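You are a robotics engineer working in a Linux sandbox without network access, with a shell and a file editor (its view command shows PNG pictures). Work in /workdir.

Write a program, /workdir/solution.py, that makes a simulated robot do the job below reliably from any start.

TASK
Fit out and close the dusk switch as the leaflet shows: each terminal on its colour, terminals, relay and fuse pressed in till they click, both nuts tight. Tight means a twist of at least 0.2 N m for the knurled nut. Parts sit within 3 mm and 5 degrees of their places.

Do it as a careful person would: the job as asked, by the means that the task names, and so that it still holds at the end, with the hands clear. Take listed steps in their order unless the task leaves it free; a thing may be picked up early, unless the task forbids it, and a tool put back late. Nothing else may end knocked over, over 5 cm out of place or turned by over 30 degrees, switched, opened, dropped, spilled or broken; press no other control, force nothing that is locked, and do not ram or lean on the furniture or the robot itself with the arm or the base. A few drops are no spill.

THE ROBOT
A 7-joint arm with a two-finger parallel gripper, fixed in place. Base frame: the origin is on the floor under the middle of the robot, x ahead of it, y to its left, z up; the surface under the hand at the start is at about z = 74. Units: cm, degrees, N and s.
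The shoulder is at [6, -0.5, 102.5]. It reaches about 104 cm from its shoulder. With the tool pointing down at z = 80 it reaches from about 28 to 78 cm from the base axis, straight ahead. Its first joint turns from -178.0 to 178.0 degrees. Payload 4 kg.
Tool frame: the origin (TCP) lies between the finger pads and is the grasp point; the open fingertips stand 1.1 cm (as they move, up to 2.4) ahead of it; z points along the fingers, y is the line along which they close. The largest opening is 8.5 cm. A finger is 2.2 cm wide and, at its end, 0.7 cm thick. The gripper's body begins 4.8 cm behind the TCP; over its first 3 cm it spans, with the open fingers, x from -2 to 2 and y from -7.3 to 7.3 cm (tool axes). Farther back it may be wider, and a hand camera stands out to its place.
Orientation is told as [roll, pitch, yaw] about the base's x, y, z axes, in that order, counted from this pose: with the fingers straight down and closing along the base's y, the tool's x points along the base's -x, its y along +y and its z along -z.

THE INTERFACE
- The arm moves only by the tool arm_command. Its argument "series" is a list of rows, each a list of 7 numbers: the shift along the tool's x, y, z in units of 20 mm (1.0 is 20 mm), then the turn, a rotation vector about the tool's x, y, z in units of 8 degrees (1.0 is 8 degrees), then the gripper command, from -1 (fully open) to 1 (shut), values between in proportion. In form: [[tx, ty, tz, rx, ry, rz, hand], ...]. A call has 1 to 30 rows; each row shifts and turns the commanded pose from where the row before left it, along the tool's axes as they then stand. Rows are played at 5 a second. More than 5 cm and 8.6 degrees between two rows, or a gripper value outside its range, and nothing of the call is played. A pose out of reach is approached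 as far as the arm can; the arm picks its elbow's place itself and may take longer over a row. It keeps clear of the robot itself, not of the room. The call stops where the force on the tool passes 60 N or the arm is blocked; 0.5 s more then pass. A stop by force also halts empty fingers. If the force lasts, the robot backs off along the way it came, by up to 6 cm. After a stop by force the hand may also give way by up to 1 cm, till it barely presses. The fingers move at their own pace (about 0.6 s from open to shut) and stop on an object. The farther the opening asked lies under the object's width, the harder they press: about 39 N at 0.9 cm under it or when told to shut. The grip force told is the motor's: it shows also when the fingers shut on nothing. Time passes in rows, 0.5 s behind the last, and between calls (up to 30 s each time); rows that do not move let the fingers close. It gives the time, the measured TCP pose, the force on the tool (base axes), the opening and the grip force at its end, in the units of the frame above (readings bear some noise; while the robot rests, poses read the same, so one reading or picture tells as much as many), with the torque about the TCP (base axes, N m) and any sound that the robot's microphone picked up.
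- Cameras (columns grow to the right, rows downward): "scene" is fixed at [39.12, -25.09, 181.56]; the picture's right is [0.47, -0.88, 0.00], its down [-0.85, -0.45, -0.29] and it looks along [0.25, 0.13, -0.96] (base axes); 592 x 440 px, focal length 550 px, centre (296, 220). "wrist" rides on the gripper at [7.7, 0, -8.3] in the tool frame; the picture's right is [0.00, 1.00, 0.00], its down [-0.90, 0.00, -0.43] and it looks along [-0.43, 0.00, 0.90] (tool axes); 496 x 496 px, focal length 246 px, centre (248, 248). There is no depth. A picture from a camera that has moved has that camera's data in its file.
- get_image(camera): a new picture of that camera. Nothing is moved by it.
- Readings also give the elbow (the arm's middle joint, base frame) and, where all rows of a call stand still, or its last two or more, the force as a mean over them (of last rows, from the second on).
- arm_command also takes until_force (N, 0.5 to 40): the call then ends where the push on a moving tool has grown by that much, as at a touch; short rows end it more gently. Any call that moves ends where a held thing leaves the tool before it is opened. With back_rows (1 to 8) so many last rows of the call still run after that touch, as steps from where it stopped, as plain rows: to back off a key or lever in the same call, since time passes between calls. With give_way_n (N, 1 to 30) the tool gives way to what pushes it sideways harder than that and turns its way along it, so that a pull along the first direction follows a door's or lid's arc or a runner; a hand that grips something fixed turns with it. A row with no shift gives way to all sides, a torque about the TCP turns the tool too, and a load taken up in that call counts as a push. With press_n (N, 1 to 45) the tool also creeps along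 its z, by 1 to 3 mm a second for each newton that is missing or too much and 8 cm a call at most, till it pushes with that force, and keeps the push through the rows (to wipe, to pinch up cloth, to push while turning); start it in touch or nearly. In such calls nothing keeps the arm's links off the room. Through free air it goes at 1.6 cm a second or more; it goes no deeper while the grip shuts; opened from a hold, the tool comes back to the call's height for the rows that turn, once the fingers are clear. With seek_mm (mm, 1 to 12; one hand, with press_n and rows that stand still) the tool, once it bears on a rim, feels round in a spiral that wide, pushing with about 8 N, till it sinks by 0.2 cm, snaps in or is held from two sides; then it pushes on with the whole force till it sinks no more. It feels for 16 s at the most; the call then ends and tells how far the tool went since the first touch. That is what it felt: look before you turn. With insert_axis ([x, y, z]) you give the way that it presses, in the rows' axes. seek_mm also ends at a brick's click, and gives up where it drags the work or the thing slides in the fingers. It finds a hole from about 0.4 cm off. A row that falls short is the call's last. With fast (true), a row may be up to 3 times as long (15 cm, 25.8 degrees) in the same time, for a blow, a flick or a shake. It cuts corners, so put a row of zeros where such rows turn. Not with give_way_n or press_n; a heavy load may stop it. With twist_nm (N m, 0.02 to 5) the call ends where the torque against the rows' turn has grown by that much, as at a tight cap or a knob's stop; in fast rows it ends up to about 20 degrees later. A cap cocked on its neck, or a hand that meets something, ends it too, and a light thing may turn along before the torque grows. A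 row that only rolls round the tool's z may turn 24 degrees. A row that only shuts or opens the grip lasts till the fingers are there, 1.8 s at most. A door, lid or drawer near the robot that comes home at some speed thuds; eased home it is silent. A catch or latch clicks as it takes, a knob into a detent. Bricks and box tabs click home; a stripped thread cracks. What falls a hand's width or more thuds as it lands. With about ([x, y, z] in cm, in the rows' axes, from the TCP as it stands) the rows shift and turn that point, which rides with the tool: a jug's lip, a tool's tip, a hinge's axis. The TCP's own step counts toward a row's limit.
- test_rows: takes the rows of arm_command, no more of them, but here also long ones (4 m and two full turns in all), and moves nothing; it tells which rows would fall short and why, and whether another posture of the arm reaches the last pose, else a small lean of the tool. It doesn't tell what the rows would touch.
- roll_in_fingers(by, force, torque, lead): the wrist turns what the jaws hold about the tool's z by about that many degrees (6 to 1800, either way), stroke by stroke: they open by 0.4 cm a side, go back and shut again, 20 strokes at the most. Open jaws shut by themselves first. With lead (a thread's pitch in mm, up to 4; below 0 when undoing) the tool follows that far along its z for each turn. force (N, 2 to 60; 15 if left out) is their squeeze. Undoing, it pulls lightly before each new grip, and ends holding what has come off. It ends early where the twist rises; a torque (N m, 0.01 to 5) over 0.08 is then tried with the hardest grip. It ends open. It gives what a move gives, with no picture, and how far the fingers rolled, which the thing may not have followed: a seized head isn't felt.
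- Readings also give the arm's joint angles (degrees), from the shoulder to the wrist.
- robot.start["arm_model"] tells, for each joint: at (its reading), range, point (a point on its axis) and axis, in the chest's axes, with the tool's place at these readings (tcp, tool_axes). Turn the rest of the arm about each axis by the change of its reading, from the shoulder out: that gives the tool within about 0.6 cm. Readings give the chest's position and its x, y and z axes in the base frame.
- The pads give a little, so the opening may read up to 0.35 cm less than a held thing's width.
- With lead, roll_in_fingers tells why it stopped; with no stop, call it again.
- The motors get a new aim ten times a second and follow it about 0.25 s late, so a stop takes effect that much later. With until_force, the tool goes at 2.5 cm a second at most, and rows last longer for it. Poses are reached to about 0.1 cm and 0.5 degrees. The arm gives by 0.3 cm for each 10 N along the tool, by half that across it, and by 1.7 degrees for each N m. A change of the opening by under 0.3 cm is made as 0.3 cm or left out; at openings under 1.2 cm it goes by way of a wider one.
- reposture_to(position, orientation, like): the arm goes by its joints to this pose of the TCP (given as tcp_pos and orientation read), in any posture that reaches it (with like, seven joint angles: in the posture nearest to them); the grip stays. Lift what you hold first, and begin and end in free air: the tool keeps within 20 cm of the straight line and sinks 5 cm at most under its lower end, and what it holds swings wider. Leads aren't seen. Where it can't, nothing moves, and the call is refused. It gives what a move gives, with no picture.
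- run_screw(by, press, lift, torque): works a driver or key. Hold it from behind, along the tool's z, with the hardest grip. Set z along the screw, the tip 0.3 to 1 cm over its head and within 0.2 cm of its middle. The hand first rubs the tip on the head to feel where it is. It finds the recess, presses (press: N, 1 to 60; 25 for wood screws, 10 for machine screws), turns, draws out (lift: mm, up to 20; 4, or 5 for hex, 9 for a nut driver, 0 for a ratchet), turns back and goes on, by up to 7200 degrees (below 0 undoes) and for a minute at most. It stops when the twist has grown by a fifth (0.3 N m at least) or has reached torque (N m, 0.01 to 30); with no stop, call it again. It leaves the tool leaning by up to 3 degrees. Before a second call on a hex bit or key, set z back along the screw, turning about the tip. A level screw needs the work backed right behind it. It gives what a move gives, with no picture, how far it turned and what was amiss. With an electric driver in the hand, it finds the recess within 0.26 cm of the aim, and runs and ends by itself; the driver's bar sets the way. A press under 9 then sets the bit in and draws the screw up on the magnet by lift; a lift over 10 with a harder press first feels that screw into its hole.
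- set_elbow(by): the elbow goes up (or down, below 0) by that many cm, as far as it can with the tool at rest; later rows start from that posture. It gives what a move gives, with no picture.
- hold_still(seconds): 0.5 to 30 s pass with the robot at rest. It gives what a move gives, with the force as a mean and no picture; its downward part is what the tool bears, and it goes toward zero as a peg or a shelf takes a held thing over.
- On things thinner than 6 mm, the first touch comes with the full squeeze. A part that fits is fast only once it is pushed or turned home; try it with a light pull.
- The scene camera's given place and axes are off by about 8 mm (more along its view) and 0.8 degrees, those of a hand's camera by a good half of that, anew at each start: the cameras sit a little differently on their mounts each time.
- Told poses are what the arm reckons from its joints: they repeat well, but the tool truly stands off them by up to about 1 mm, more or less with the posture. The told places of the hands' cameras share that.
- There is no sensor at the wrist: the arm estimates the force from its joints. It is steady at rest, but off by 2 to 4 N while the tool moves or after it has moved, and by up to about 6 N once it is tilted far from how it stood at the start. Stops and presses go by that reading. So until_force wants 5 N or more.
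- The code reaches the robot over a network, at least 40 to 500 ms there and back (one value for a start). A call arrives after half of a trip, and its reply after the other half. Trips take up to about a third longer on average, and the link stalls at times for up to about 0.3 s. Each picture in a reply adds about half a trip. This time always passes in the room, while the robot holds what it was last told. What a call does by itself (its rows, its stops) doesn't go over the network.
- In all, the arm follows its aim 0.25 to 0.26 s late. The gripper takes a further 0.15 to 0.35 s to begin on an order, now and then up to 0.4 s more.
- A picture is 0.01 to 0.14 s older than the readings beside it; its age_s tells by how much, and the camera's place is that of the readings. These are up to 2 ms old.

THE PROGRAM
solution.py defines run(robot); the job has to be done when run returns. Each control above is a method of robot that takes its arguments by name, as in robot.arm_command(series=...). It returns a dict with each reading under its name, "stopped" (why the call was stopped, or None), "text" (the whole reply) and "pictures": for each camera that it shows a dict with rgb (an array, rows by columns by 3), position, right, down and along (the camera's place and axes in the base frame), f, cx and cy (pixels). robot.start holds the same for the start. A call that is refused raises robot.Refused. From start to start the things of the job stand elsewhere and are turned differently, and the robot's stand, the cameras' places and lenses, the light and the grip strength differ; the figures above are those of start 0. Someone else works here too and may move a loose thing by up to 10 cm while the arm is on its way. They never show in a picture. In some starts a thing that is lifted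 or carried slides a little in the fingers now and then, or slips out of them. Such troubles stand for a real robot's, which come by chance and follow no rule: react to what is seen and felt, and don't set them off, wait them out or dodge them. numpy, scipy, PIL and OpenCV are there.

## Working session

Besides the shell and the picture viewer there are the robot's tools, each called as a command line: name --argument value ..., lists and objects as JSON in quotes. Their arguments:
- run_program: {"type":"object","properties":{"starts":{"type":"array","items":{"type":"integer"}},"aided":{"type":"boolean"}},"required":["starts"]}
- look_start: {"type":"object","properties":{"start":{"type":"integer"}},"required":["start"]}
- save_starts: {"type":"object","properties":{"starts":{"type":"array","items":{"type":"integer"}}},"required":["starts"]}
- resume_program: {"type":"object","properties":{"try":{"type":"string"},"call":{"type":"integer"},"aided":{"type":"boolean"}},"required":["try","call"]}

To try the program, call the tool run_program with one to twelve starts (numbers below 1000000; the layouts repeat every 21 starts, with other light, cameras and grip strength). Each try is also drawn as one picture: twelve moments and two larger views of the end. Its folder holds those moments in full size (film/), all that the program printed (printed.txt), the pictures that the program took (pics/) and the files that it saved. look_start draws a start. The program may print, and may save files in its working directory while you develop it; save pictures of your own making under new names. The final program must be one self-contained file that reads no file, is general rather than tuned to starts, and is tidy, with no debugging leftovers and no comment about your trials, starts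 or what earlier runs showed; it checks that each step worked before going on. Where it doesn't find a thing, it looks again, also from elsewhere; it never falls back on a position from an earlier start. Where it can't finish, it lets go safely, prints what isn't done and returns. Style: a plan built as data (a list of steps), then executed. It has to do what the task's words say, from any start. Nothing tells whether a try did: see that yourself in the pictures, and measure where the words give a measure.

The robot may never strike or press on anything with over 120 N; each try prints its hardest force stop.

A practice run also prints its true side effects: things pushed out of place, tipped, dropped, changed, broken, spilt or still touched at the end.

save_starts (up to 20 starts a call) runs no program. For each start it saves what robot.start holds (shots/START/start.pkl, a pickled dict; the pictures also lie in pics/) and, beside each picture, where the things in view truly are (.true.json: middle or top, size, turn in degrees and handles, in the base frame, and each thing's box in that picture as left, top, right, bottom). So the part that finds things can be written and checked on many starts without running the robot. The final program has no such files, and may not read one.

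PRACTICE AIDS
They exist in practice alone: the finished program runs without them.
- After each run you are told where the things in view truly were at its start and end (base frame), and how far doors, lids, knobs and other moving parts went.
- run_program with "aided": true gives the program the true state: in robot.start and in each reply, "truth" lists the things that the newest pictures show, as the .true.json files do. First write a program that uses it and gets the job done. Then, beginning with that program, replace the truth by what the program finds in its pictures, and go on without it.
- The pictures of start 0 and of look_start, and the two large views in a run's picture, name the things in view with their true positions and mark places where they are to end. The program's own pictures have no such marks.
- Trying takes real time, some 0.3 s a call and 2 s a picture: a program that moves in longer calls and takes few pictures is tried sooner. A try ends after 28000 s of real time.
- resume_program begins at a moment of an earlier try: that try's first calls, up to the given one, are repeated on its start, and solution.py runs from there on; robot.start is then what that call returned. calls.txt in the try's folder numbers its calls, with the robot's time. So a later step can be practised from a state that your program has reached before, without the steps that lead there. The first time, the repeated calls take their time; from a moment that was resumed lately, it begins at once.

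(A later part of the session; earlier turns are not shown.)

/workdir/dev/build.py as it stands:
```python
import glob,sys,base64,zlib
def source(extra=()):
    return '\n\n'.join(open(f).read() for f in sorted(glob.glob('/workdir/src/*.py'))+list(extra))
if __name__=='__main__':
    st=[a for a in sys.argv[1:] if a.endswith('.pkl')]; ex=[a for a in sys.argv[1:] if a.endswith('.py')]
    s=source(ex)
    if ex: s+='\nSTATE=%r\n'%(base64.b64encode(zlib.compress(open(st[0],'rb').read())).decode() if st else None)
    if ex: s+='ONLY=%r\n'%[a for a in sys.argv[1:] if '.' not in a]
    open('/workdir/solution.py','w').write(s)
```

run_program --starts '[60,61,63,64,65,66,67,68,69,70,71,72]' --aided true

```text
start 60: the program ran to its end; ended at 2530 s after 1130 calls; force stops 0; side effects: none; picture: runs/028_start60/film.png
truly, at the start (base frame, cm): dusk switch case middle [57.6, -4.7, 78.0], turned 7.0 degrees; slide-in grommet middle [45.1, -28.3, 75.9], turned 141.0 degrees; slide-in grommet middle [70.3, -25.6, 75.9], turned 99.0 degrees; sensor lid middle [66.7, -36.4, 77.6], turned -97.0 degrees; rail terminal middle [68.3, 20.1, 75.5], turned -8.0 degrees; rail terminal middle [55.9, 16.8, 75.5], turned 141.0 degrees; rail terminal middle [55.4, 24.5, 75.5], turned 131.0 degrees; plug-in relay middle [59.8, 31.8, 76.0], turned 37.0 degrees; plug-in fuse middle [64.3, 20.3, 75.3], turned 22.0 degrees; knurled nut middle [57.3, -21.7, 75.6], turned -44.0 degrees; knurled nut middle [63.0, -17.5, 75.1], turned 20.0 degrees; electrics board middle [56.8, 21.3, 75.0], turned -107.0 degrees
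truly, at the end (base frame, cm): dusk switch case middle [57.6, -4.7, 78.0], turned 7.0 degrees; slide-in grommet middle [50.9, -5.5, 77.0], turned -172.0 degrees; sensor lid middle [57.6, -4.7, 80.7], turned 7.0 degrees; knurled nut middle [58.3, -10.2, 81.5], turned -44.0 degrees; knurled nut middle [56.9, 0.9, 81.5], turned -51.0 degrees; closing board middle [59.0, -29.7, 74.4], turned -87.0 degrees
fitted 10 calls 1130 clock 2529.7 cpu 94.678891975
yellow terminal isn't held as it should be | first nut isn't held as it should be

start 61: the program ran to its end; ended at 2696 s after 1255 calls; force stops 0; side effects: none; picture: runs/028_start61/film.png
truly, at the start (base frame, cm): dusk switch case middle [59.2, -32.4, 78.0], turned -105.0 degrees; slide-in grommet middle [60.4, -53.6, 75.9], turned 82.0 degrees; slide-in grommet middle [49.4, -51.1, 75.9], turned -50.0 degrees; sensor lid middle [67.2, -67.1, 77.6], turned 69.0 degrees; rail terminal middle [72.5, -4.4, 75.5], turned -178.0 degrees; rail terminal middle [65.4, -9.8, 75.5], turned -166.0 degrees; rail terminal middle [49.6, -19.1, 74.6], turned -37.0 degrees; plug-in relay middle [65.2, -1.7, 76.0], turned 148.0 degrees; plug-in fuse middle [76.2, 0.2, 75.3], turned 168.0 degrees; knurled nut middle [73.9, -48.2, 75.6], turned -2.0 degrees; knurled nut middle [57.9, -48.1, 75.6], turned 34.0 degrees; electrics board middle [63.5, -8.2, 75.0], turned -97.0 degrees
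truly, at the end (base frame, cm): dusk switch case middle [59.2, -32.4, 78.0], turned -105.0 degrees; slide-in grommet middle [61.1, -25.8, 77.0], turned -105.0 degrees; sensor lid middle [59.3, -32.3, 80.7], turned -105.0 degrees; knurled nut middle [64.7, -33.8, 81.5], turned 75.0 degrees; knurled nut middle [53.8, -30.9, 81.5], turned 28.0 degrees; electrics board middle [63.5, -8.2, 75.0], turned -97.0 degrees
fitted 10 calls 1255 clock 2696.2 cpu 83.632074483
arm stopped on its way: stopped in row 4: held thing left to

start 63: the program ran to its end; ended at 2539 s after 1117 calls; force stops 0; side effects: none; picture: runs/028_start63/film.png
truly, at the start (base frame, cm): dusk switch case middle [59.5, -12.5, 78.0], turned -118.0 degrees; slide-in grommet middle [62.0, -26.2, 75.2], turned -175.0 degrees; slide-in grommet middle [72.8, -29.3, 75.9], turned -15.0 degrees; sensor lid middle [72.8, -45.7, 77.6], turned 102.0 degrees; rail terminal middle [63.9, 22.9, 75.2], turned 89.0 degrees; rail terminal middle [73.4, 11.9, 75.5], turned -27.0 degrees; rail terminal middle [72.1, 7.4, 75.5], turned 88.0 degrees; plug-in relay middle [64.3, 17.7, 76.0], turned 46.0 degrees; plug-in fuse middle [58.7, 12.3, 76.5], turned -91.0 degrees; knurled nut middle [49.1, -28.7, 75.1], turned -100.0 degrees; knurled nut middle [58.5, -33.9, 75.6], turned 85.0 degrees; electrics board middle [63.5, 11.1, 75.0], turned -91.0 degrees
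truly, at the end (base frame, cm): dusk switch case middle [59.5, -12.5, 78.0], turned -118.0 degrees; sensor lid middle [59.5, -12.5, 80.7], turned 62.0 degrees; knurled nut middle [64.4, -15.2, 81.5], turned 180.0 degrees; knurled nut middle [54.5, -9.9, 81.5], turned 84.0 degrees; closing board middle [64.0, -39.0, 74.4], turned -90.0 degrees; electrics board middle [63.4, 11.1, 75.0], turned -91.0 degrees
fitted 10 calls 1117 clock 2539.1 cpu 72.682926036

start 64: the program ran to its end; ended at 2498 s after 1108 calls; force stops 0; side effects: none; picture: runs/028_start64/film.png
truly, at the start (base frame, cm): dusk switch case middle [65.9, -2.8, 78.0], turned -158.0 degrees; slide-in grommet middle [59.7, -37.8, 75.9], turned 39.0 degrees; slide-in grommet middle [57.3, -30.8, 75.9], turned 141.0 degrees; sensor lid middle [70.6, -27.7, 77.6], turned -94.0 degrees; rail terminal middle [64.3, 31.6, 75.5], turned 37.0 degrees; rail terminal middle [64.1, 12.8, 75.5], turned 168.0 degrees; rail terminal middle [47.6, 19.0, 74.6], turned 140.0 degrees; plug-in relay middle [48.1, 10.9, 75.5], turned 160.0 degrees; plug-in fuse middle [73.3, 29.8, 75.3], turned -150.0 degrees; knurled nut middle [65.9, -39.7, 75.1], turned 177.0 degrees; knurled nut middle [50.7, -32.4, 75.6], turned 6.0 degrees; closing board middle [63.7, -27.7, 74.4], turned -90.0 degrees
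truly, at the end (base frame, cm): dusk switch case middle [65.9, -2.8, 78.0], turned -158.0 degrees; slide-in grommet middle [59.6, -5.4, 77.0], turned 22.0 degrees; sensor lid middle [65.9, -2.8, 80.7], turned 22.0 degrees; knurled nut middle [63.8, 2.4, 81.5], turned -43.0 degrees; knurled nut middle [68.0, -8.0, 81.5], turned -53.0 degrees; closing board middle [63.7, -27.7, 74.4], turned -90.0 degrees
fitted 10 calls 1108 clock 2497.4 cpu 73.079263783

start 65: the program ran to its end; ended at 2285 s after 1110 calls; force stops 0; side effects: none; picture: runs/028_start65/film.png
truly, at the start (base frame, cm): dusk switch case middle [66.8, -7.7, 78.0], turned 33.0 degrees; slide-in grommet middle [70.2, -22.1, 74.6], turned -97.0 degrees; slide-in grommet middle [68.0, -30.6, 75.9], turned 153.0 degrees; sensor lid middle [67.7, -45.0, 77.6], turned 117.0 degrees; rail terminal middle [75.6, 26.4, 75.5], turned 31.0 degrees; rail terminal middle [49.9, 12.7, 75.5], turned 90.0 degrees; rail terminal middle [73.4, 9.9, 75.5], turned -15.0 degrees; plug-in relay middle [73.8, 19.7, 76.0], turned 117.0 degrees; plug-in fuse middle [63.9, 18.9, 75.3], turned -173.0 degrees; knurled nut middle [59.0, -30.5, 75.6], turned -72.0 degrees; knurled nut middle [49.5, -22.5, 74.9], turned 138.0 degrees; electrics board middle [63.0, 17.6, 75.0], turned -93.0 degrees
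truly, at the end (base frame, cm): dusk switch case middle [66.8, -7.7, 78.0], turned 33.0 degrees; slide-in grommet middle [61.1, -11.4, 77.0], turned -147.0 degrees; sensor lid middle [66.8, -7.7, 80.7], turned 33.0 degrees; knurled nut middle [69.8, -12.4, 81.5], turned -97.0 degrees; knurled nut middle [63.7, -3.0, 81.5], turned 116.0 degrees; closing board middle [63.3, -33.9, 74.4], turned -97.0 degrees
fitted 10 calls 1110 clock 2284.7 cpu 78.160614475

start 66: the program ran to its end; ended at 2864 s after 1269 calls; force stops 0; side effects: none; picture: runs/028_start66/film.png
truly, at the start (base frame, cm): dusk switch case middle [63.3, -15.4, 78.0], turned -172.0 degrees; slide-in grommet middle [56.9, -32.0, 75.9], turned -47.0 degrees; slide-in grommet middle [65.4, -26.0, 75.2], turned 180.0 degrees; sensor lid middle [63.2, -49.8, 77.6], turned -141.0 degrees; rail terminal middle [76.4, 6.4, 75.5], turned -152.0 degrees; rail terminal middle [69.0, 20.2, 75.5], turned 75.0 degrees; rail terminal middle [57.3, 3.2, 75.5], turned -145.0 degrees; plug-in relay middle [79.7, 11.4, 76.0], turned -3.0 degrees; plug-in fuse middle [61.6, -1.1, 75.3], turned -173.0 degrees; knurled nut middle [81.4, -27.1, 75.1], turned -32.0 degrees; knurled nut middle [54.7, -27.0, 75.1], turned -178.0 degrees; closing board middle [69.0, -39.0, 74.4], turned -90.0 degrees
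truly, at the end (base frame, cm): dusk switch case middle [63.3, -15.4, 78.0], turned -172.0 degrees; slide-in grommet middle [56.6, -16.3, 77.0], turned -172.0 degrees; sensor lid middle [63.3, -15.4, 80.7], turned 8.0 degrees; knurled nut middle [62.5, -9.8, 81.5], turned 26.0 degrees; knurled nut middle [64.1, -20.9, 81.5], turned 77.0 degrees
fitted 10 calls 1269 clock 2864.3 cpu 85.443084544

start 67: the program ran to its end; ended at 2728 s after 1167 calls; force stops 0; side effects: none; picture: runs/028_start67/film.png
truly, at the start (base frame, cm): dusk switch case middle [56.6, -1.7, 78.0], turned 91.0 degrees; slide-in grommet middle [51.7, -26.3, 75.9], turned 121.0 degrees; slide-in grommet middle [58.3, -23.8, 75.9], turned -74.0 degrees; sensor lid middle [68.8, -36.3, 77.6], turned -4.0 degrees; rail terminal middle [68.0, 11.0, 75.5], turned -81.0 degrees; rail terminal middle [78.6, 22.2, 75.4], turned -2.0 degrees; rail terminal middle [64.4, 11.8, 75.5], turned -36.0 degrees; plug-in relay middle [74.8, 30.9, 76.0], turned -24.0 degrees; plug-in fuse middle [71.1, 33.1, 74.4], turned -104.0 degrees; knurled nut middle [68.8, -21.4, 75.6], turned -82.0 degrees; knurled nut middle [52.8, -17.1, 75.1], turned -8.0 degrees; closing board middle [64.7, -29.2, 74.4], turned -91.0 degrees
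truly, at the end (base frame, cm): dusk switch case middle [56.6, -1.7, 78.0], turned 91.0 degrees; slide-in grommet middle [56.5, 5.1, 77.0], turned 91.0 degrees; sensor lid middle [56.6, -1.7, 80.7], turned 91.0 degrees; knurled nut middle [62.2, -1.6, 81.5], turned 17.0 degrees; knurled nut middle [51.0, -1.8, 81.5], turned -62.0 degrees; closing board middle [64.7, -29.2, 74.4], turned -91.0 degrees
fitted 10 calls 1167 clock 2728.0 cpu 77.711212821

start 68: the program ran to its end; ended at 2600 s after 1160 calls; force stops 0; side effects: none; picture: runs/028_start68/film.png
truly, at the start (base frame, cm): dusk switch case middle [61.9, -4.6, 78.0], turned -148.0 degrees; slide-in grommet middle [69.9, -22.2, 75.9], turned -146.0 degrees; slide-in grommet middle [55.9, -26.5, 75.9], turned 93.0 degrees; sensor lid middle [80.1, -33.9, 77.6], turned 86.0 degrees; rail terminal middle [66.2, 11.6, 75.3], turned -70.0 degrees; rail terminal middle [78.7, 31.5, 75.5], turned 18.0 degrees; rail terminal middle [61.3, 19.0, 75.5], turned 23.0 degrees; plug-in relay middle [79.6, 13.9, 75.3], turned -86.0 degrees; plug-in fuse middle [64.9, 24.4, 75.3], turned 94.0 degrees; knurled nut middle [59.7, -40.8, 75.2], turned -165.0 degrees; knurled nut middle [54.2, -32.6, 75.1], turned -56.0 degrees; closing board middle [69.0, -29.0, 74.4], turned -90.0 degrees
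truly, at the end (base frame, cm): dusk switch case middle [61.9, -4.6, 78.0], turned -148.0 degrees; slide-in grommet middle [56.2, -8.2, 77.0], turned -148.0 degrees; sensor lid middle [61.9, -4.7, 80.7], turned -148.0 degrees; knurled nut middle [59.0, 0.1, 81.5], turned 150.0 degrees; knurled nut middle [64.9, -9.4, 81.5], turned -90.0 degrees; closing board middle [69.0, -29.0, 74.4], turned -90.0 degrees
fitted 10 calls 1160 clock 2600.2 cpu 74.336525786

start 69: the program ran to its end; ended at 2732 s after 1160 calls; force stops 0; side effects: none; picture: runs/028_start69/film.png
truly, at the start (base frame, cm): dusk switch case middle [61.1, -3.7, 78.0], turned 8.0 degrees; slide-in grommet middle [53.6, -21.2, 75.9], turned 153.0 degrees; slide-in grommet middle [42.5, -34.4, 74.6], turned 93.0 degrees; sensor lid middle [59.3, -35.0, 77.6], turned -84.0 degrees; rail terminal middle [71.9, 24.3, 75.3], turned 2.0 degrees; rail terminal middle [54.4, 23.5, 75.5], turned -56.0 degrees; rail terminal middle [47.2, 12.2, 75.5], turned 128.0 degrees; plug-in relay middle [57.0, 29.3, 76.0], turned 32.0 degrees; plug-in fuse middle [55.3, 14.2, 75.3], turned -4.0 degrees; knurled nut middle [68.8, -18.3, 75.6], turned -88.0 degrees; knurled nut middle [46.1, -22.3, 75.6], turned -139.0 degrees; electrics board middle [57.3, 21.1, 75.0], turned -88.0 degrees
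truly, at the end (base frame, cm): dusk switch case middle [61.1, -3.7, 78.0], turned 7.0 degrees; slide-in grommet middle [54.4, -4.5, 77.0], turned -173.0 degrees; sensor lid middle [61.2, -3.7, 80.7], turned 7.0 degrees; knurled nut middle [61.9, -9.2, 81.5], turned -35.0 degrees; knurled nut middle [60.4, 1.9, 81.5], turned 162.0 degrees; closing board middle [58.8, -29.5, 74.4], turned -88.0 degrees; electrics board middle [57.3, 21.1, 75.0], turned -88.0 degrees
fitted 10 calls 1160 clock 2731.8 cpu 110.444581729
red terminal isn't held as it should be | arm didn't arrive: held thing left tool

start 70: the program ran to its end; ended at 3128 s after 1282 calls; force stops 0; side effects: none; picture: runs/028_start70/film.png
truly, at the start (base frame, cm): dusk switch case middle [59.8, -4.8, 78.0], turned 167.0 degrees; slide-in grommet middle [63.6, -40.8, 75.9], turned 37.0 degrees; slide-in grommet middle [44.7, -24.7, 75.9], turned 150.0 degrees; sensor lid middle [63.1, -31.0, 77.6], turned -86.0 degrees; rail terminal middle [46.6, 13.6, 75.5], turned 178.0 degrees; rail terminal middle [54.8, 10.3, 75.5], turned -90.0 degrees; rail terminal middle [51.2, 11.1, 75.5], turned -132.0 degrees; plug-in relay middle [58.1, 16.0, 76.0], turned -170.0 degrees; plug-in fuse middle [66.9, 25.6, 75.3], turned -165.0 degrees; knurled nut middle [57.9, -19.6, 75.2], turned 155.0 degrees; knurled nut middle [45.9, -38.9, 75.6], turned -169.0 degrees; closing board middle [58.6, -31.3, 74.4], turned -86.0 degrees; dusk switch leaflet middle [85.1, -2.6, 87.3], turned -89.0 degrees
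truly, at the end (base frame, cm): dusk switch case middle [59.8, -4.8, 78.0], turned 167.0 degrees; slide-in grommet middle [53.2, -3.3, 77.0], turned 167.0 degrees; sensor lid middle [59.7, -4.9, 80.7], turned -13.0 degrees; knurled nut middle [61.0, 0.6, 81.5], turned 176.0 degrees; knurled nut middle [58.5, -10.3, 81.5], turned -131.0 degrees; closing board middle [58.6, -31.3, 74.4], turned -86.0 degrees
fitted 10 calls 1282 clock 3128.0 cpu 92.461268579
arm didn't arrive: held thing left tool | arm didn't arrive: held thing left tool | arm didn't arrive: held thing left tool

start 71: the program ran to its end; ended at 2173 s after 1044 calls; force stops 0; side effects: none; picture: runs/028_start71/film.png
truly, at the start (base frame, cm): dusk switch case middle [63.2, 0.2, 78.0], turned 158.0 degrees; slide-in grommet middle [51.8, -31.2, 75.9], turned 178.0 degrees; slide-in grommet middle [68.6, -12.8, 75.4], turned 1.0 degrees; sensor lid middle [68.3, -29.7, 77.6], turned 82.0 degrees; rail terminal middle [59.2, 35.1, 75.5], turned 1.0 degrees; rail terminal middle [70.7, 35.1, 75.5], turned 76.0 degrees; rail terminal middle [75.6, 29.1, 75.3], turned -5.0 degrees; plug-in relay middle [71.0, 30.0, 76.0], turned 9.0 degrees; plug-in fuse middle [72.3, 18.7, 75.3], turned -44.0 degrees; knurled nut middle [57.9, -28.6, 75.6], turned -176.0 degrees; knurled nut middle [50.8, -26.5, 75.6], turned -146.0 degrees; closing board middle [64.6, -25.1, 74.4], turned -89.0 degrees
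truly, at the end (base frame, cm): dusk switch case middle [63.2, 0.2, 78.0], turned 158.0 degrees; slide-in grommet middle [56.9, 2.7, 77.0], turned -22.0 degrees; sensor lid middle [63.2, 0.2, 80.7], turned 158.0 degrees; knurled nut middle [61.1, -5.0, 81.5], turned -178.0 degrees; knurled nut middle [65.3, 5.4, 81.5], turned -143.0 degrees; closing board middle [64.6, -25.1, 74.4], turned -89.0 degrees
fitted 10 calls 1044 clock 2173.0 cpu 72.345456971

start 72: the program ran to its end; ended at 2353 s after 1171 calls; force stops 0; side effects: none; picture: runs/028_start72/film.png
truly, at the start (base frame, cm): dusk switch case middle [63.9, -13.3, 78.0], turned -36.0 degrees; slide-in grommet middle [63.7, -37.4, 75.9], turned -161.0 degrees; slide-in grommet middle [55.6, -38.9, 75.9], turned -155.0 degrees; sensor lid middle [75.4, -39.3, 77.6], turned 3.0 degrees; rail terminal middle [62.7, 22.9, 75.2], turned 90.0 degrees; rail terminal middle [78.1, 2.3, 75.5], turned -78.0 degrees; rail terminal middle [75.1, 18.7, 75.5], turned -91.0 degrees; plug-in relay middle [82.6, 16.8, 76.0], turned 173.0 degrees; plug-in fuse middle [55.7, 7.9, 75.3], turned -132.0 degrees; knurled nut middle [62.3, -44.8, 75.6], turned -72.0 degrees; knurled nut middle [67.3, -28.2, 75.6], turned 81.0 degrees
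truly, at the end (base frame, cm): dusk switch case middle [63.9, -13.3, 78.0], turned -36.0 degrees; slide-in grommet middle [58.4, -9.3, 77.0], turned 143.0 degrees; sensor lid middle [63.8, -13.3, 80.7], turned -36.0 degrees; knurled nut middle [67.1, -8.8, 81.5], turned 120.0 degrees; knurled nut middle [60.6, -17.9, 81.5], turned 106.0 degrees
fitted 10 calls 1171 clock 2352.9 cpu 75.619619286
```

View /workdir/runs/028_start70/film.png

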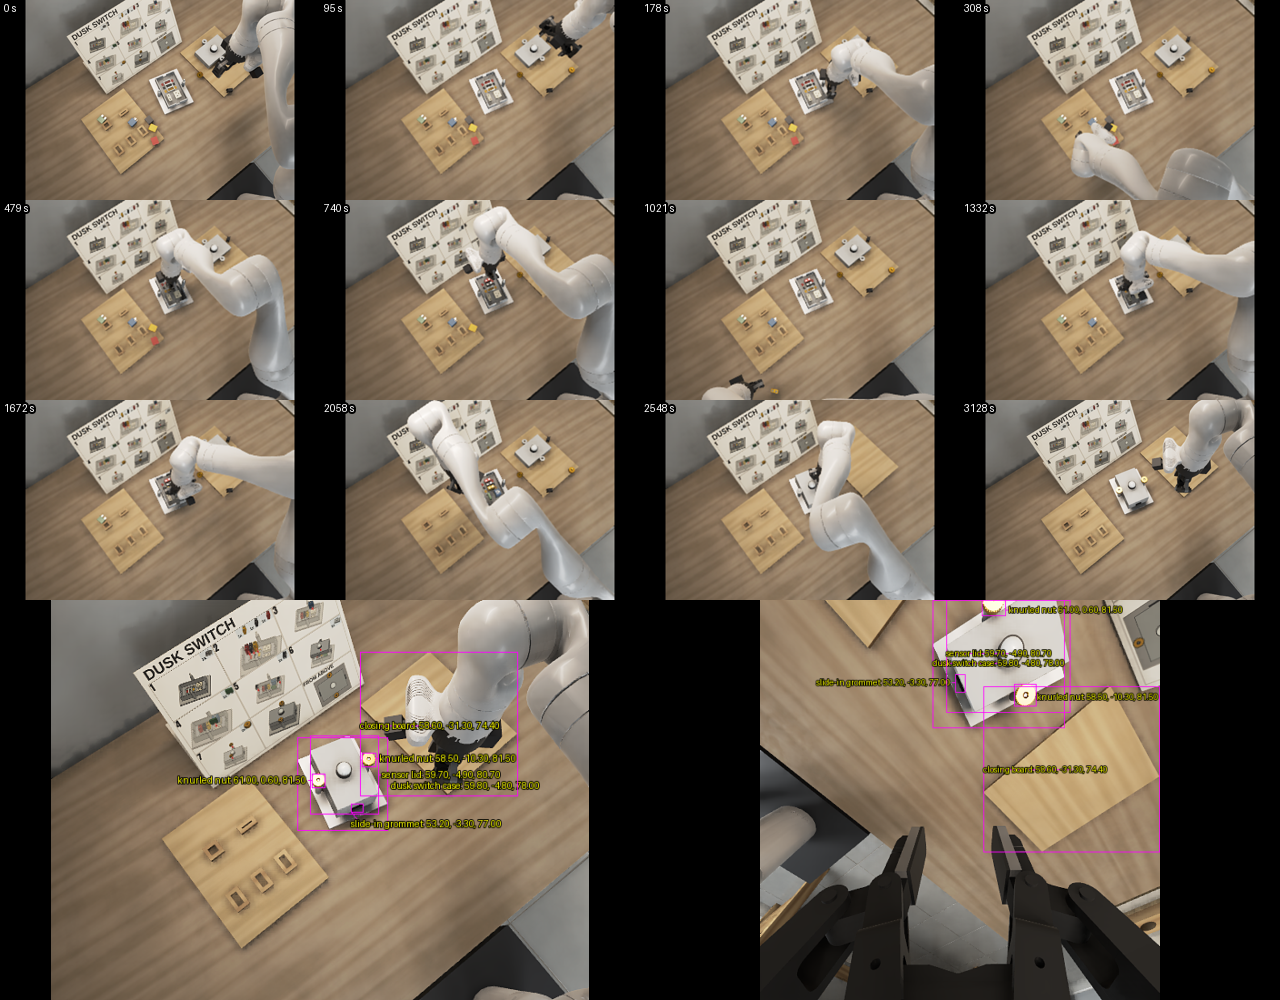

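```bash
cd /workdir; ls runs/028_start70/pics | head -8; ls runs/028_start70/film
```

```text
000_scene.json
000_scene.png
000_wrist.json
000_wrist.png
005_wrist.json
005_wrist.png
008_wrist.json
008_wrist.png
00_0s.png
01_95s.png
02_178s.png
03_308s.png
04_479s.png
05_740s.png
06_1021s.png
07_1332s.png
08_1672s.png
09_2058s.png
10_2548s.png
11_3128s.png
```

```bash
cd /workdir; python3 - <<'EOF'
import cv2,numpy as np
a=cv2.imread('runs/028_start70/pics/008_wrist.png'); b=cv2.imread('runs/028_start70/pics/000_scene.png')
a=cv2.resize(a[0:250,60:440],None,fx=3,fy=3,interpolation=cv2.INTER_CUBIC)
cv2.imwrite('/tmp/v.png',a)
EOF
```

```text
(no output)
```

View /tmp/v.png

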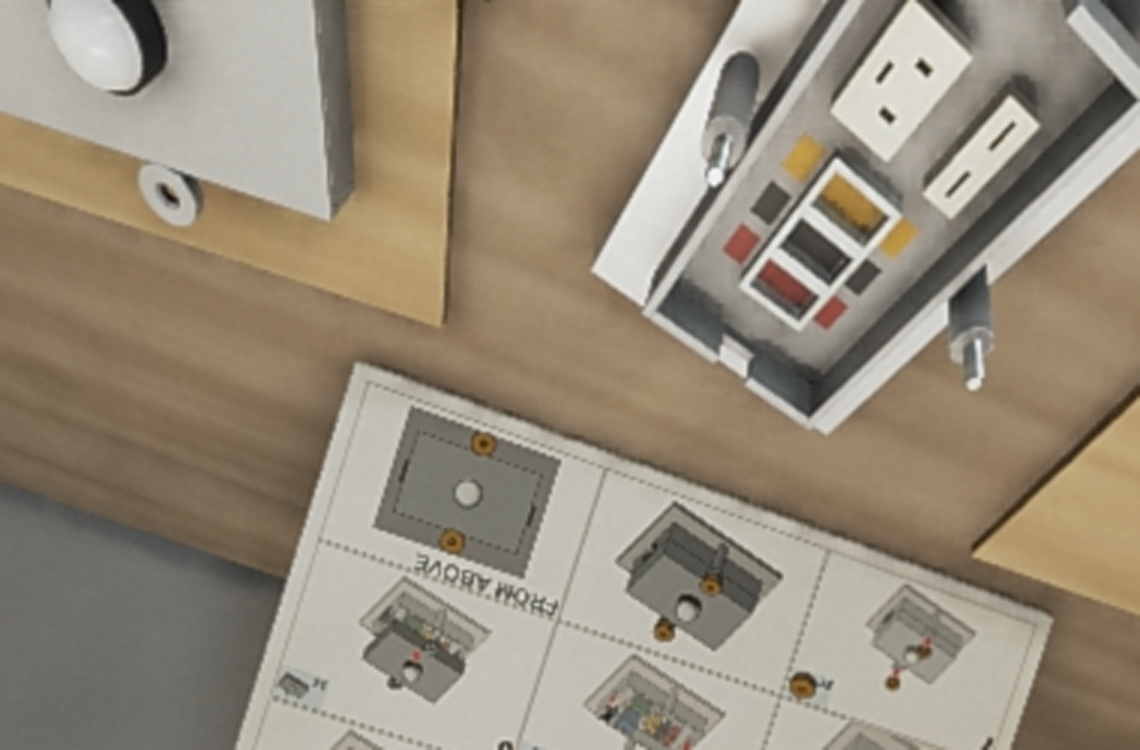

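```bash
cd /workdir; python3 dev/build.py dev/trace.py dev/x1.py dev/xdrop.py; python3 -B -c "import solution" ; rm -f log.txt
```

```text
(no output)
```

run_program --starts '[19,51,52,73,74,75,76,77,78,79,80,81]' --aided true

```text
start 19: the program did not end by itself; ended at 2691 s after 1270 calls; force stops 0; side effects: none; picture: runs/029_start19/film.png
truly, at the start (base frame, cm): dusk switch case middle [59.2, -32.4, 78.0], turned -105.0 degrees; slide-in grommet middle [60.4, -53.6, 75.9], turned 82.0 degrees; slide-in grommet middle [49.4, -51.1, 75.9], turned -50.0 degrees; sensor lid middle [67.2, -67.1, 77.6], turned 69.0 degrees; rail terminal middle [72.5, -4.4, 75.5], turned -178.0 degrees; rail terminal middle [65.4, -9.8, 75.5], turned -166.0 degrees; rail terminal middle [49.6, -19.1, 74.6], turned -37.0 degrees; plug-in relay middle [65.2, -1.7, 76.0], turned 148.0 degrees; plug-in fuse middle [76.2, 0.2, 75.3], turned 168.0 degrees; knurled nut middle [73.9, -48.2, 75.6], turned -2.0 degrees; knurled nut middle [57.9, -48.1, 75.6], turned 34.0 degrees
truly, at the end (base frame, cm): dusk switch case middle [58.5, -30.9, 78.0], turned -100.0 degrees; slide-in grommet middle [58.0, -25.2, 76.7], turned 77.0 degrees; slide-in grommet middle [57.4, -37.6, 77.0], turned -100.0 degrees; sensor lid middle [67.2, -67.1, 77.6], turned 69.0 degrees; rail terminal middle [59.1, -27.2, 77.1], turned 80.0 degrees; rail terminal middle [58.8, -28.9, 77.1], turned 80.0 degrees; rail terminal middle [58.5, -30.5, 77.1], turned 80.0 degrees; plug-in relay middle [59.5, -34.1, 77.7], turned -99.0 degrees; plug-in fuse middle [55.8, -33.5, 77.4], turned -100.0 degrees; knurled nut middle [73.9, -48.2, 75.6], turned -2.0 degrees;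 knurled nut middle [57.9, -48.1, 75.6], turned 34.0 degrees; closing board middle [61.9, -57.1, 74.4], turned -89.0 degrees; dusk switch leaflet middle [90.8, -43.2, 87.3], turned -92.0 degrees; electrics board middle [63.5, -8.1, 75.0], turned -97.0 degrees

start 51: the program ran to its end; ended at 4001 s after 1685 calls; force stops 0; side effects: none; picture: runs/029_start51/film.png
truly, at the start (base frame, cm): dusk switch case middle [63.9, -13.3, 78.0], turned -36.0 degrees; slide-in grommet middle [63.7, -37.4, 75.9], turned -161.0 degrees; slide-in grommet middle [55.6, -38.9, 75.9], turned -155.0 degrees; sensor lid middle [75.4, -39.3, 77.6], turned 4.0 degrees; rail terminal middle [62.7, 22.9, 75.2], turned 90.0 degrees; rail terminal middle [78.1, 2.3, 75.5], turned -78.0 degrees; rail terminal middle [75.1, 18.7, 75.5], turned -91.0 degrees; plug-in relay middle [82.6, 16.8, 76.0], turned 173.0 degrees; plug-in fuse middle [55.7, 7.9, 75.3], turned -132.0 degrees; knurled nut middle [62.3, -44.8, 75.6], turned -72.0 degrees; knurled nut middle [67.3, -28.2, 75.6], turned 81.0 degrees; electrics board middle [69.0, 11.0, 75.0], turned -90.0 degrees
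truly, at the end (base frame, cm): dusk switch case middle [63.9, -13.3, 78.0], turned -36.0 degrees; slide-in grommet middle [58.3, -9.4, 77.0], turned 144.0 degrees; sensor lid middle [63.8, -13.3, 80.7], turned -36.0 degrees; knurled nut middle [67.1, -8.7, 81.5], turned -58.0 degrees; knurled nut middle [60.6, -17.8, 81.5], turned -21.0 degrees
fitted 10 calls 1685 clock 4001.2 cpu 227.990127829
DROP black terminal | DROP fuse | drag | DROP first nut | DROP second nut

start 52: the program ran to its end; ended at 3894 s after 1815 calls; force stops 0; side effects: none; picture: runs/029_start52/film.png
truly, at the start (base frame, cm): dusk switch case middle [51.9, -13.1, 78.0], turned 10.0 degrees; slide-in grommet middle [52.5, -46.9, 75.9], turned 33.0 degrees; slide-in grommet middle [43.8, -38.3, 74.6], turned 44.0 degrees; sensor lid middle [62.6, -35.3, 77.6], turned 82.0 degrees; rail terminal middle [58.1, 1.1, 75.5], turned -10.0 degrees; rail terminal middle [71.0, 3.5, 75.5], turned -41.0 degrees; rail terminal middle [50.7, -1.5, 75.1], turned -93.0 degrees; plug-in relay middle [45.8, 1.4, 76.0], turned -59.0 degrees; plug-in fuse middle [66.1, 0.7, 75.3], turned 74.0 degrees; knurled nut middle [46.9, -30.0, 75.6], turned -45.0 degrees; knurled nut middle [44.3, -42.3, 75.1], turned 107.0 degrees; electrics board middle [58.9, 10.3, 75.0], turned -93.0 degrees; dusk switch leaflet middle [85.9, -7.4, 87.3], turned -91.0 degrees; closing board middle [59.4, -39.3, 74.4], turned -93.0 degrees
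truly, at the end (base frame, cm): dusk switch case middle [51.8, -13.2, 78.0], turned 10.0 degrees; slide-in grommet middle [45.1, -14.4, 77.0], turned 10.0 degrees; sensor lid middle [51.8, -13.2, 80.7], turned -170.0 degrees; knurled nut middle [52.8, -18.7, 81.5], turned -117.0 degrees; knurled nut middle [50.8, -7.6, 81.5], turned 110.0 degrees; closing board middle [59.4, -39.4, 74.4], turned -92.0 degrees; electrics board middle [58.8, 10.3, 75.0], turned -93.0 degrees
fitted 10 calls 1815 clock 3893.9 cpu 173.443023583
DROP black terminal | DROP fuse | drag | DROP first grommet | DROP second grommet | DROP first nut | DROP second nut

start 73: the program ran to its end; ended at 4165 s after 1615 calls; force stops 0; side effects: none; picture: runs/029_start73/film.png
truly, at the start (base frame, cm): dusk switch case middle [51.9, -13.1, 78.0], turned 10.0 degrees; slide-in grommet middle [52.5, -46.8, 75.9], turned 33.0 degrees; slide-in grommet middle [43.8, -38.2, 74.6], turned 44.0 degrees; sensor lid middle [62.7, -35.3, 77.6], turned 83.0 degrees; rail terminal middle [58.1, 1.1, 75.5], turned -10.0 degrees; rail terminal middle [71.0, 3.5, 75.5], turned -41.0 degrees; rail terminal middle [50.7, -1.5, 75.1], turned -93.0 degrees; plug-in relay middle [45.8, 1.4, 76.0], turned -59.0 degrees; plug-in fuse middle [66.1, 0.7, 75.3], turned 74.0 degrees; knurled nut middle [46.9, -30.0, 75.6], turned -45.0 degrees; knurled nut middle [44.3, -42.3, 75.1], turned 107.0 degrees; closing board middle [59.4, -39.3, 74.4], turned -92.0 degrees
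truly, at the end (base frame, cm): dusk switch case middle [51.9, -13.1, 78.0], turned 10.0 degrees; slide-in grommet middle [45.2, -14.3, 77.0], turned 11.0 degrees; sensor lid middle [51.9, -13.1, 80.7], turned 10.0 degrees; knurled nut middle [50.9, -7.6, 81.5], turned -107.0 degrees; knurled nut middle [52.9, -18.6, 81.5], turned 145.0 degrees; closing board middle [59.4, -39.3, 74.4], turned -93.0 degrees; electrics board middle [58.9, 10.3, 75.0], turned -93.0 degrees
fitted 10 calls 1615 clock 4165.3 cpu 273.944667763
DROP black terminal | DROP red terminal | arm stopped on its way: stopped in row 4: held thing left to | DROP fuse | arm didn't arrive: held thing left tool | DROP lid | DROP second nut

start 74: the program ran to its end; ended at 3756 s after 1740 calls; force stops 0; side effects: none; picture: runs/029_start74/film.png
truly, at the start (base frame, cm): dusk switch case middle [56.1, -13.5, 78.0], turned 69.0 degrees; slide-in grommet middle [69.5, -30.6, 75.9], turned 22.0 degrees; slide-in grommet middle [66.9, -38.2, 75.9], turned 172.0 degrees; sensor lid middle [62.5, -50.7, 77.6], turned 90.0 degrees; rail terminal middle [54.3, 18.1, 75.5], turned 162.0 degrees; rail terminal middle [60.2, 16.5, 75.5], turned 119.0 degrees; rail terminal middle [62.8, 22.6, 75.5], turned 69.0 degrees; plug-in relay middle [58.4, 8.8, 76.0], turned 29.0 degrees; plug-in fuse middle [44.8, 1.2, 75.3], turned 175.0 degrees; knurled nut middle [55.5, -34.1, 75.6], turned -45.0 degrees; knurled nut middle [45.2, -45.2, 75.6], turned -68.0 degrees; electrics board middle [54.2, 13.9, 75.0], turned -73.0 degrees
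truly, at the end (base frame, cm): dusk switch case middle [56.1, -13.5, 78.0], turned 69.0 degrees; slide-in grommet middle [53.7, -19.8, 77.0], turned -111.0 degrees; sensor lid middle [56.2, -13.5, 80.7], turned 69.0 degrees; knurled nut middle [61.4, -15.5, 81.5], turned 132.0 degrees; knurled nut middle [50.9, -11.5, 81.5], turned 100.0 degrees; closing board middle [59.3, -40.2, 74.4], turned -92.0 degrees; electrics board middle [54.2, 13.9, 75.0], turned -73.0 degrees
fitted 10 calls 1740 clock 3755.6 cpu 247.783308034
DROP relay | DROP fuse | drag | DROP first nut | second nut isn't held as it should be | DROP second nut

start 75: the program ran to its end; ended at 4113 s after 1713 calls; force stops 0; side effects: none; picture: runs/029_start75/film.png
truly, at the start (base frame, cm): dusk switch case middle [66.1, -18.7, 78.0], turned -67.0 degrees; slide-in grommet middle [63.6, -41.5, 75.9], turned 23.0 degrees; slide-in grommet middle [62.5, -34.2, 75.9], turned -143.0 degrees; sensor lid middle [75.6, -42.9, 77.6], turned 93.0 degrees; rail terminal middle [58.6, -0.9, 75.5], turned -83.0 degrees; rail terminal middle [83.6, 8.0, 75.1], turned -12.0 degrees; rail terminal middle [54.7, -3.4, 75.5], turned 177.0 degrees; plug-in relay middle [76.7, 11.4, 76.0], turned -5.0 degrees; plug-in fuse middle [73.6, 6.3, 75.3], turned 166.0 degrees; knurled nut middle [57.0, -34.9, 75.6], turned -40.0 degrees; knurled nut middle [55.6, -44.1, 75.6], turned -76.0 degrees; electrics board middle [68.3, 6.4, 75.0], turned -91.0 degrees
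truly, at the end (base frame, cm): dusk switch case middle [66.0, -18.6, 78.0], turned -67.0 degrees; slide-in grommet middle [63.4, -12.4, 77.0], turned -67.0 degrees; sensor lid middle [66.0, -18.6, 80.7], turned 113.0 degrees; knurled nut middle [60.8, -20.8, 81.5], turned -43.0 degrees; knurled nut middle [71.1, -16.4, 81.5], turned -125.0 degrees
fitted 10 calls 1713 clock 4113.2 cpu 176.351469043
DROP black terminal | DROP yellow terminal | arm didn't arrive: held thing left tool | arm didn't arrive: held thing left tool | relay didn't click | DROP first grommet | arm didn't arrive: held thing left tool

start 76: the program ran to its end; ended at 3320 s after 1501 calls; force stops 0; side effects: none; picture: runs/029_start76/film.png
truly, at the start (base frame, cm): dusk switch case middle [63.3, 0.2, 78.0], turned 42.0 degrees; slide-in grommet middle [69.5, -17.1, 75.9], turned -36.0 degrees; slide-in grommet middle [61.0, -20.5, 75.9], turned -149.0 degrees; sensor lid middle [62.9, -32.2, 77.6], turned -179.0 degrees; rail terminal middle [52.9, 14.4, 75.3], turned -92.0 degrees; rail terminal middle [74.7, 30.5, 75.5], turned -21.0 degrees; rail terminal middle [49.2, 15.8, 75.5], turned -102.0 degrees; plug-in relay middle [65.9, 25.5, 76.0], turned 20.0 degrees; plug-in fuse middle [73.8, 20.5, 75.3], turned 83.0 degrees; knurled nut middle [50.0, -31.7, 75.6], turned -23.0 degrees; knurled nut middle [49.7, -21.4, 75.6], turned 163.0 degrees; electrics board middle [61.1, 25.8, 75.0], turned -92.0 degrees
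truly, at the end (base frame, cm): dusk switch case middle [63.3, 0.2, 78.0], turned 42.0 degrees; slide-in grommet middle [58.3, -4.4, 77.0], turned -139.0 degrees; sensor lid middle [63.3, 0.2, 80.7], turned -138.0 degrees; knurled nut middle [67.0, -4.0, 81.5], turned -6.0 degrees; knurled nut middle [59.5, 4.4, 81.5], turned 102.0 degrees; closing board middle [61.7, -27.5, 74.4], turned -88.0 degrees
fitted 10 calls 1501 clock 3319.8 cpu 157.956154573
DROP fuse | drag | DROP first grommet | DROP second grommet | DROP lid | DROP second nut

start 77: the program ran to its end; ended at 2992 s after 1408 calls; force stops 0; side effects: none; picture: runs/029_start77/film.png
truly, at the start (base frame, cm): dusk switch case middle [66.2, -16.7, 78.0], turned -11.0 degrees; slide-in grommet middle [50.6, -35.9, 75.9], turned 119.0 degrees; slide-in grommet middle [70.5, -30.8, 75.2], turned -170.0 degrees; sensor lid middle [70.2, -53.2, 77.6], turned -52.0 degrees; rail terminal middle [59.7, -3.8, 75.5], turned -108.0 degrees; rail terminal middle [74.6, 4.4, 75.5], turned 166.0 degrees; rail terminal middle [73.1, 15.9, 75.5], turned 78.0 degrees; plug-in relay middle [65.7, -2.3, 76.0], turned 130.0 degrees; plug-in fuse middle [62.5, 7.0, 75.3], turned -140.0 degrees; knurled nut middle [77.1, -38.2, 75.6], turned -133.0 degrees; knurled nut middle [49.1, -44.0, 75.1], turned 71.0 degrees; electrics board middle [64.0, 6.0, 75.0], turned -90.0 degrees
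truly, at the end (base frame, cm): dusk switch case middle [66.1, -16.7, 78.0], turned -12.0 degrees; slide-in grommet middle [59.5, -15.3, 77.0], turned 168.0 degrees; sensor lid middle [66.1, -16.7, 80.7], turned -12.0 degrees; knurled nut middle [67.3, -11.2, 81.5], turned 108.0 degrees; knurled nut middle [65.0, -22.1, 81.5], turned -123.0 degrees; electrics board middle [63.9, 6.0, 75.0], turned -90.0 degrees
fitted 10 calls 1408 clock 2991.9 cpu 166.429498552
black terminal isn't where it was | DROP yellow terminal | DROP lid

start 78: the program ran to its end; ended at 2926 s after 1386 calls; force stops 0; side effects: none; picture: runs/029_start78/film.png
truly, at the start (base frame, cm): dusk switch case middle [67.9, -5.9, 78.0], turned -22.0 degrees; slide-in grommet middle [49.7, -37.3, 75.9], turned 165.0 degrees; slide-in grommet middle [50.5, -22.1, 75.0], turned 90.0 degrees; sensor lid middle [69.9, -43.8, 77.6], turned 140.0 degrees; rail terminal middle [77.6, 9.8, 75.5], turned 12.0 degrees; rail terminal middle [62.8, 28.1, 75.1], turned 102.0 degrees; rail terminal middle [52.7, 5.7, 75.5], turned -74.0 degrees; plug-in relay middle [58.3, 6.4, 76.0], turned 170.0 degrees; plug-in fuse middle [77.0, 14.6, 75.3], turned -58.0 degrees; knurled nut middle [74.0, -26.4, 75.6], turned -47.0 degrees; knurled nut middle [58.7, -25.5, 75.6], turned 148.0 degrees; closing board middle [62.3, -35.2, 74.4], turned -94.0 degrees; dusk switch leaflet middle [91.0, -8.4, 87.3], turned -91.0 degrees; electrics board middle [64.0, 16.0, 75.0], turned -90.0 degrees
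truly, at the end (base frame, cm): dusk switch case middle [67.9, -5.9, 78.0], turned -22.0 degrees; slide-in grommet middle [61.6, -3.3, 77.0], turned 158.0 degrees; sensor lid middle [67.9, -5.8, 80.7], turned -22.0 degrees; knurled nut middle [65.8, -11.0, 81.5], turned 78.0 degrees; knurled nut middle [70.0, -0.7, 81.5], turned 113.0 degrees; closing board middle [62.3, -35.2, 74.4], turned -94.0 degrees; electrics board middle [63.8, 15.8, 75.0], turned -90.0 degrees
fitted 10 calls 1386 clock 2925.6 cpu 179.778507217
DROP fuse | drag | DROP lid | DROP second nut

start 79: the program ran to its end; ended at 4545 s after 2265 calls; force stops 0; side effects: none; picture: runs/029_start79/film.png
truly, at the start (base frame, cm): dusk switch case middle [61.5, -13.6, 78.0], turned -94.0 degrees; slide-in grommet middle [54.9, -52.2, 75.2], turned -4.0 degrees; slide-in grommet middle [43.0, -31.0, 74.6], turned 136.0 degrees; sensor lid middle [61.6, -32.8, 77.6], turned 165.0 degrees; rail terminal middle [63.3, 2.3, 75.4], turned -85.0 degrees; rail terminal middle [45.0, 9.2, 75.5], turned -37.0 degrees; rail terminal middle [70.3, 7.3, 75.5], turned -5.0 degrees; plug-in relay middle [57.5, 19.0, 76.0], turned 135.0 degrees; plug-in fuse middle [58.0, 8.1, 75.3], turned -60.0 degrees; knurled nut middle [67.4, -47.9, 75.6], turned -11.0 degrees; knurled nut middle [46.8, -47.6, 75.6], turned 89.0 degrees; electrics board middle [56.5, 13.1, 75.0], turned -85.0 degrees
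truly, at the end (base frame, cm): dusk switch case middle [61.5, -13.6, 78.0], turned -94.0 degrees; sensor lid middle [61.4, -13.6, 80.7], turned 86.0 degrees; knurled nut middle [67.1, -13.9, 81.5], turned 25.0 degrees; knurled nut middle [55.9, -13.2, 81.5], turned -95.0 degrees; closing board middle [59.0, -39.0, 74.4], turned -90.0 degrees; electrics board middle [56.5, 13.1, 75.0], turned -85.0 degrees
fitted 10 calls 2265 clock 4545.1 cpu 258.131652338
black terminal isn't held as it should be | DROP black terminal | DROP red terminal | arm didn't arrive: held thing left tool | DROP fuse | drag | arm didn't arrive: held thing left tool | fuse didn't click | second grommet isn't held as it should be | arm didn't arrive: held thing left tool | DROP lid | DROP first nut | DROP second nut

start 80: the program ran to its end; ended at 4098 s after 1611 calls; force stops 0; side effects: none; picture: runs/029_start80/film.png
truly, at the start (base frame, cm): dusk switch case middle [55.6, -7.5, 78.0], turned 25.0 degrees; slide-in grommet middle [43.2, -36.3, 74.6], turned -98.0 degrees; slide-in grommet middle [52.8, -23.3, 75.9], turned -114.0 degrees; sensor lid middle [63.9, -31.7, 77.6], turned 77.0 degrees; rail terminal middle [55.6, 27.6, 75.5], turned 107.0 degrees; rail terminal middle [58.7, 13.4, 75.5], turned 22.0 degrees; rail terminal middle [62.2, 27.5, 75.5], turned -147.0 degrees; plug-in relay middle [68.6, 25.9, 76.0], turned 104.0 degrees; plug-in fuse middle [67.4, 10.8, 75.3], turned 168.0 degrees; knurled nut middle [65.5, -44.4, 75.6], turned 8.0 degrees; knurled nut middle [49.0, -30.2, 75.6], turned -148.0 degrees; electrics board middle [58.6, 18.4, 75.0], turned -84.0 degrees
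truly, at the end (base frame, cm): dusk switch case middle [55.6, -7.5, 78.0], turned 25.0 degrees; slide-in grommet middle [49.5, -10.4, 77.0], turned -155.0 degrees; sensor lid middle [55.6, -7.5, 80.7], turned -155.0 degrees; knurled nut middle [53.3, -2.4, 81.5], turned 0.0 degrees; knurled nut middle [58.0, -12.6, 81.5], turned -79.0 degrees; closing board middle [59.0, -34.0, 74.4], turned -90.0 degrees
fitted 10 calls 1611 clock 4097.3 cpu 199.036082186
DROP black terminal | DROP yellow terminal | DROP second grommet | second grommet isn't held as it should be | DROP lid

start 81: the program ran to its end; ended at 6960 s after 2779 calls; force stops 0; side effects: ds nut0 on the floor; picture: runs/029_start81/film.png
truly, at the start (base frame, cm): dusk switch case middle [57.6, -4.7, 78.0], turned 7.0 degrees; slide-in grommet middle [45.1, -28.3, 75.9], turned 141.0 degrees; slide-in grommet middle [70.3, -25.6, 75.9], turned 99.0 degrees; sensor lid middle [66.6, -36.5, 77.6], turned -97.0 degrees; rail terminal middle [68.3, 20.0, 75.5], turned -8.0 degrees; rail terminal middle [55.9, 16.8, 75.5], turned 141.0 degrees; rail terminal middle [55.4, 24.5, 75.5], turned 130.0 degrees; plug-in relay middle [59.8, 31.7, 76.0], turned 37.0 degrees; plug-in fuse middle [64.4, 20.3, 75.3], turned 22.0 degrees; knurled nut middle [57.3, -21.8, 75.6], turned -44.0 degrees; knurled nut middle [63.0, -17.6, 75.1], turned 20.0 degrees; electrics board middle [56.9, 21.3, 75.0], turned -107.0 degrees
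truly, at the end (base frame, cm): dusk switch case middle [57.6, -4.7, 78.0], turned 7.0 degrees; slide-in grommet middle [50.8, -5.5, 77.0], turned -172.0 degrees; sensor lid middle [57.7, -4.6, 80.8], turned 7.0 degrees; knurled nut middle [56.9, 0.9, 81.5], turned -5.0 degrees; closing board middle [59.0, -29.7, 74.4], turned -87.0 degrees
fitted 9 calls 2779 clock 6959.5 cpu 296.444259591
DROP yellow terminal | DROP fuse | DROP second grommet | DROP lid | DROP first nut | DROP second nut | second nut isn't where it was | second nut isn't where it was | second nut isn't where it was | second nut isn't where it was | second nut isn't where it was | second nut isn't where it was | second nut isn't where it was | second nut isn't where it was | GAVE UP second nut
```

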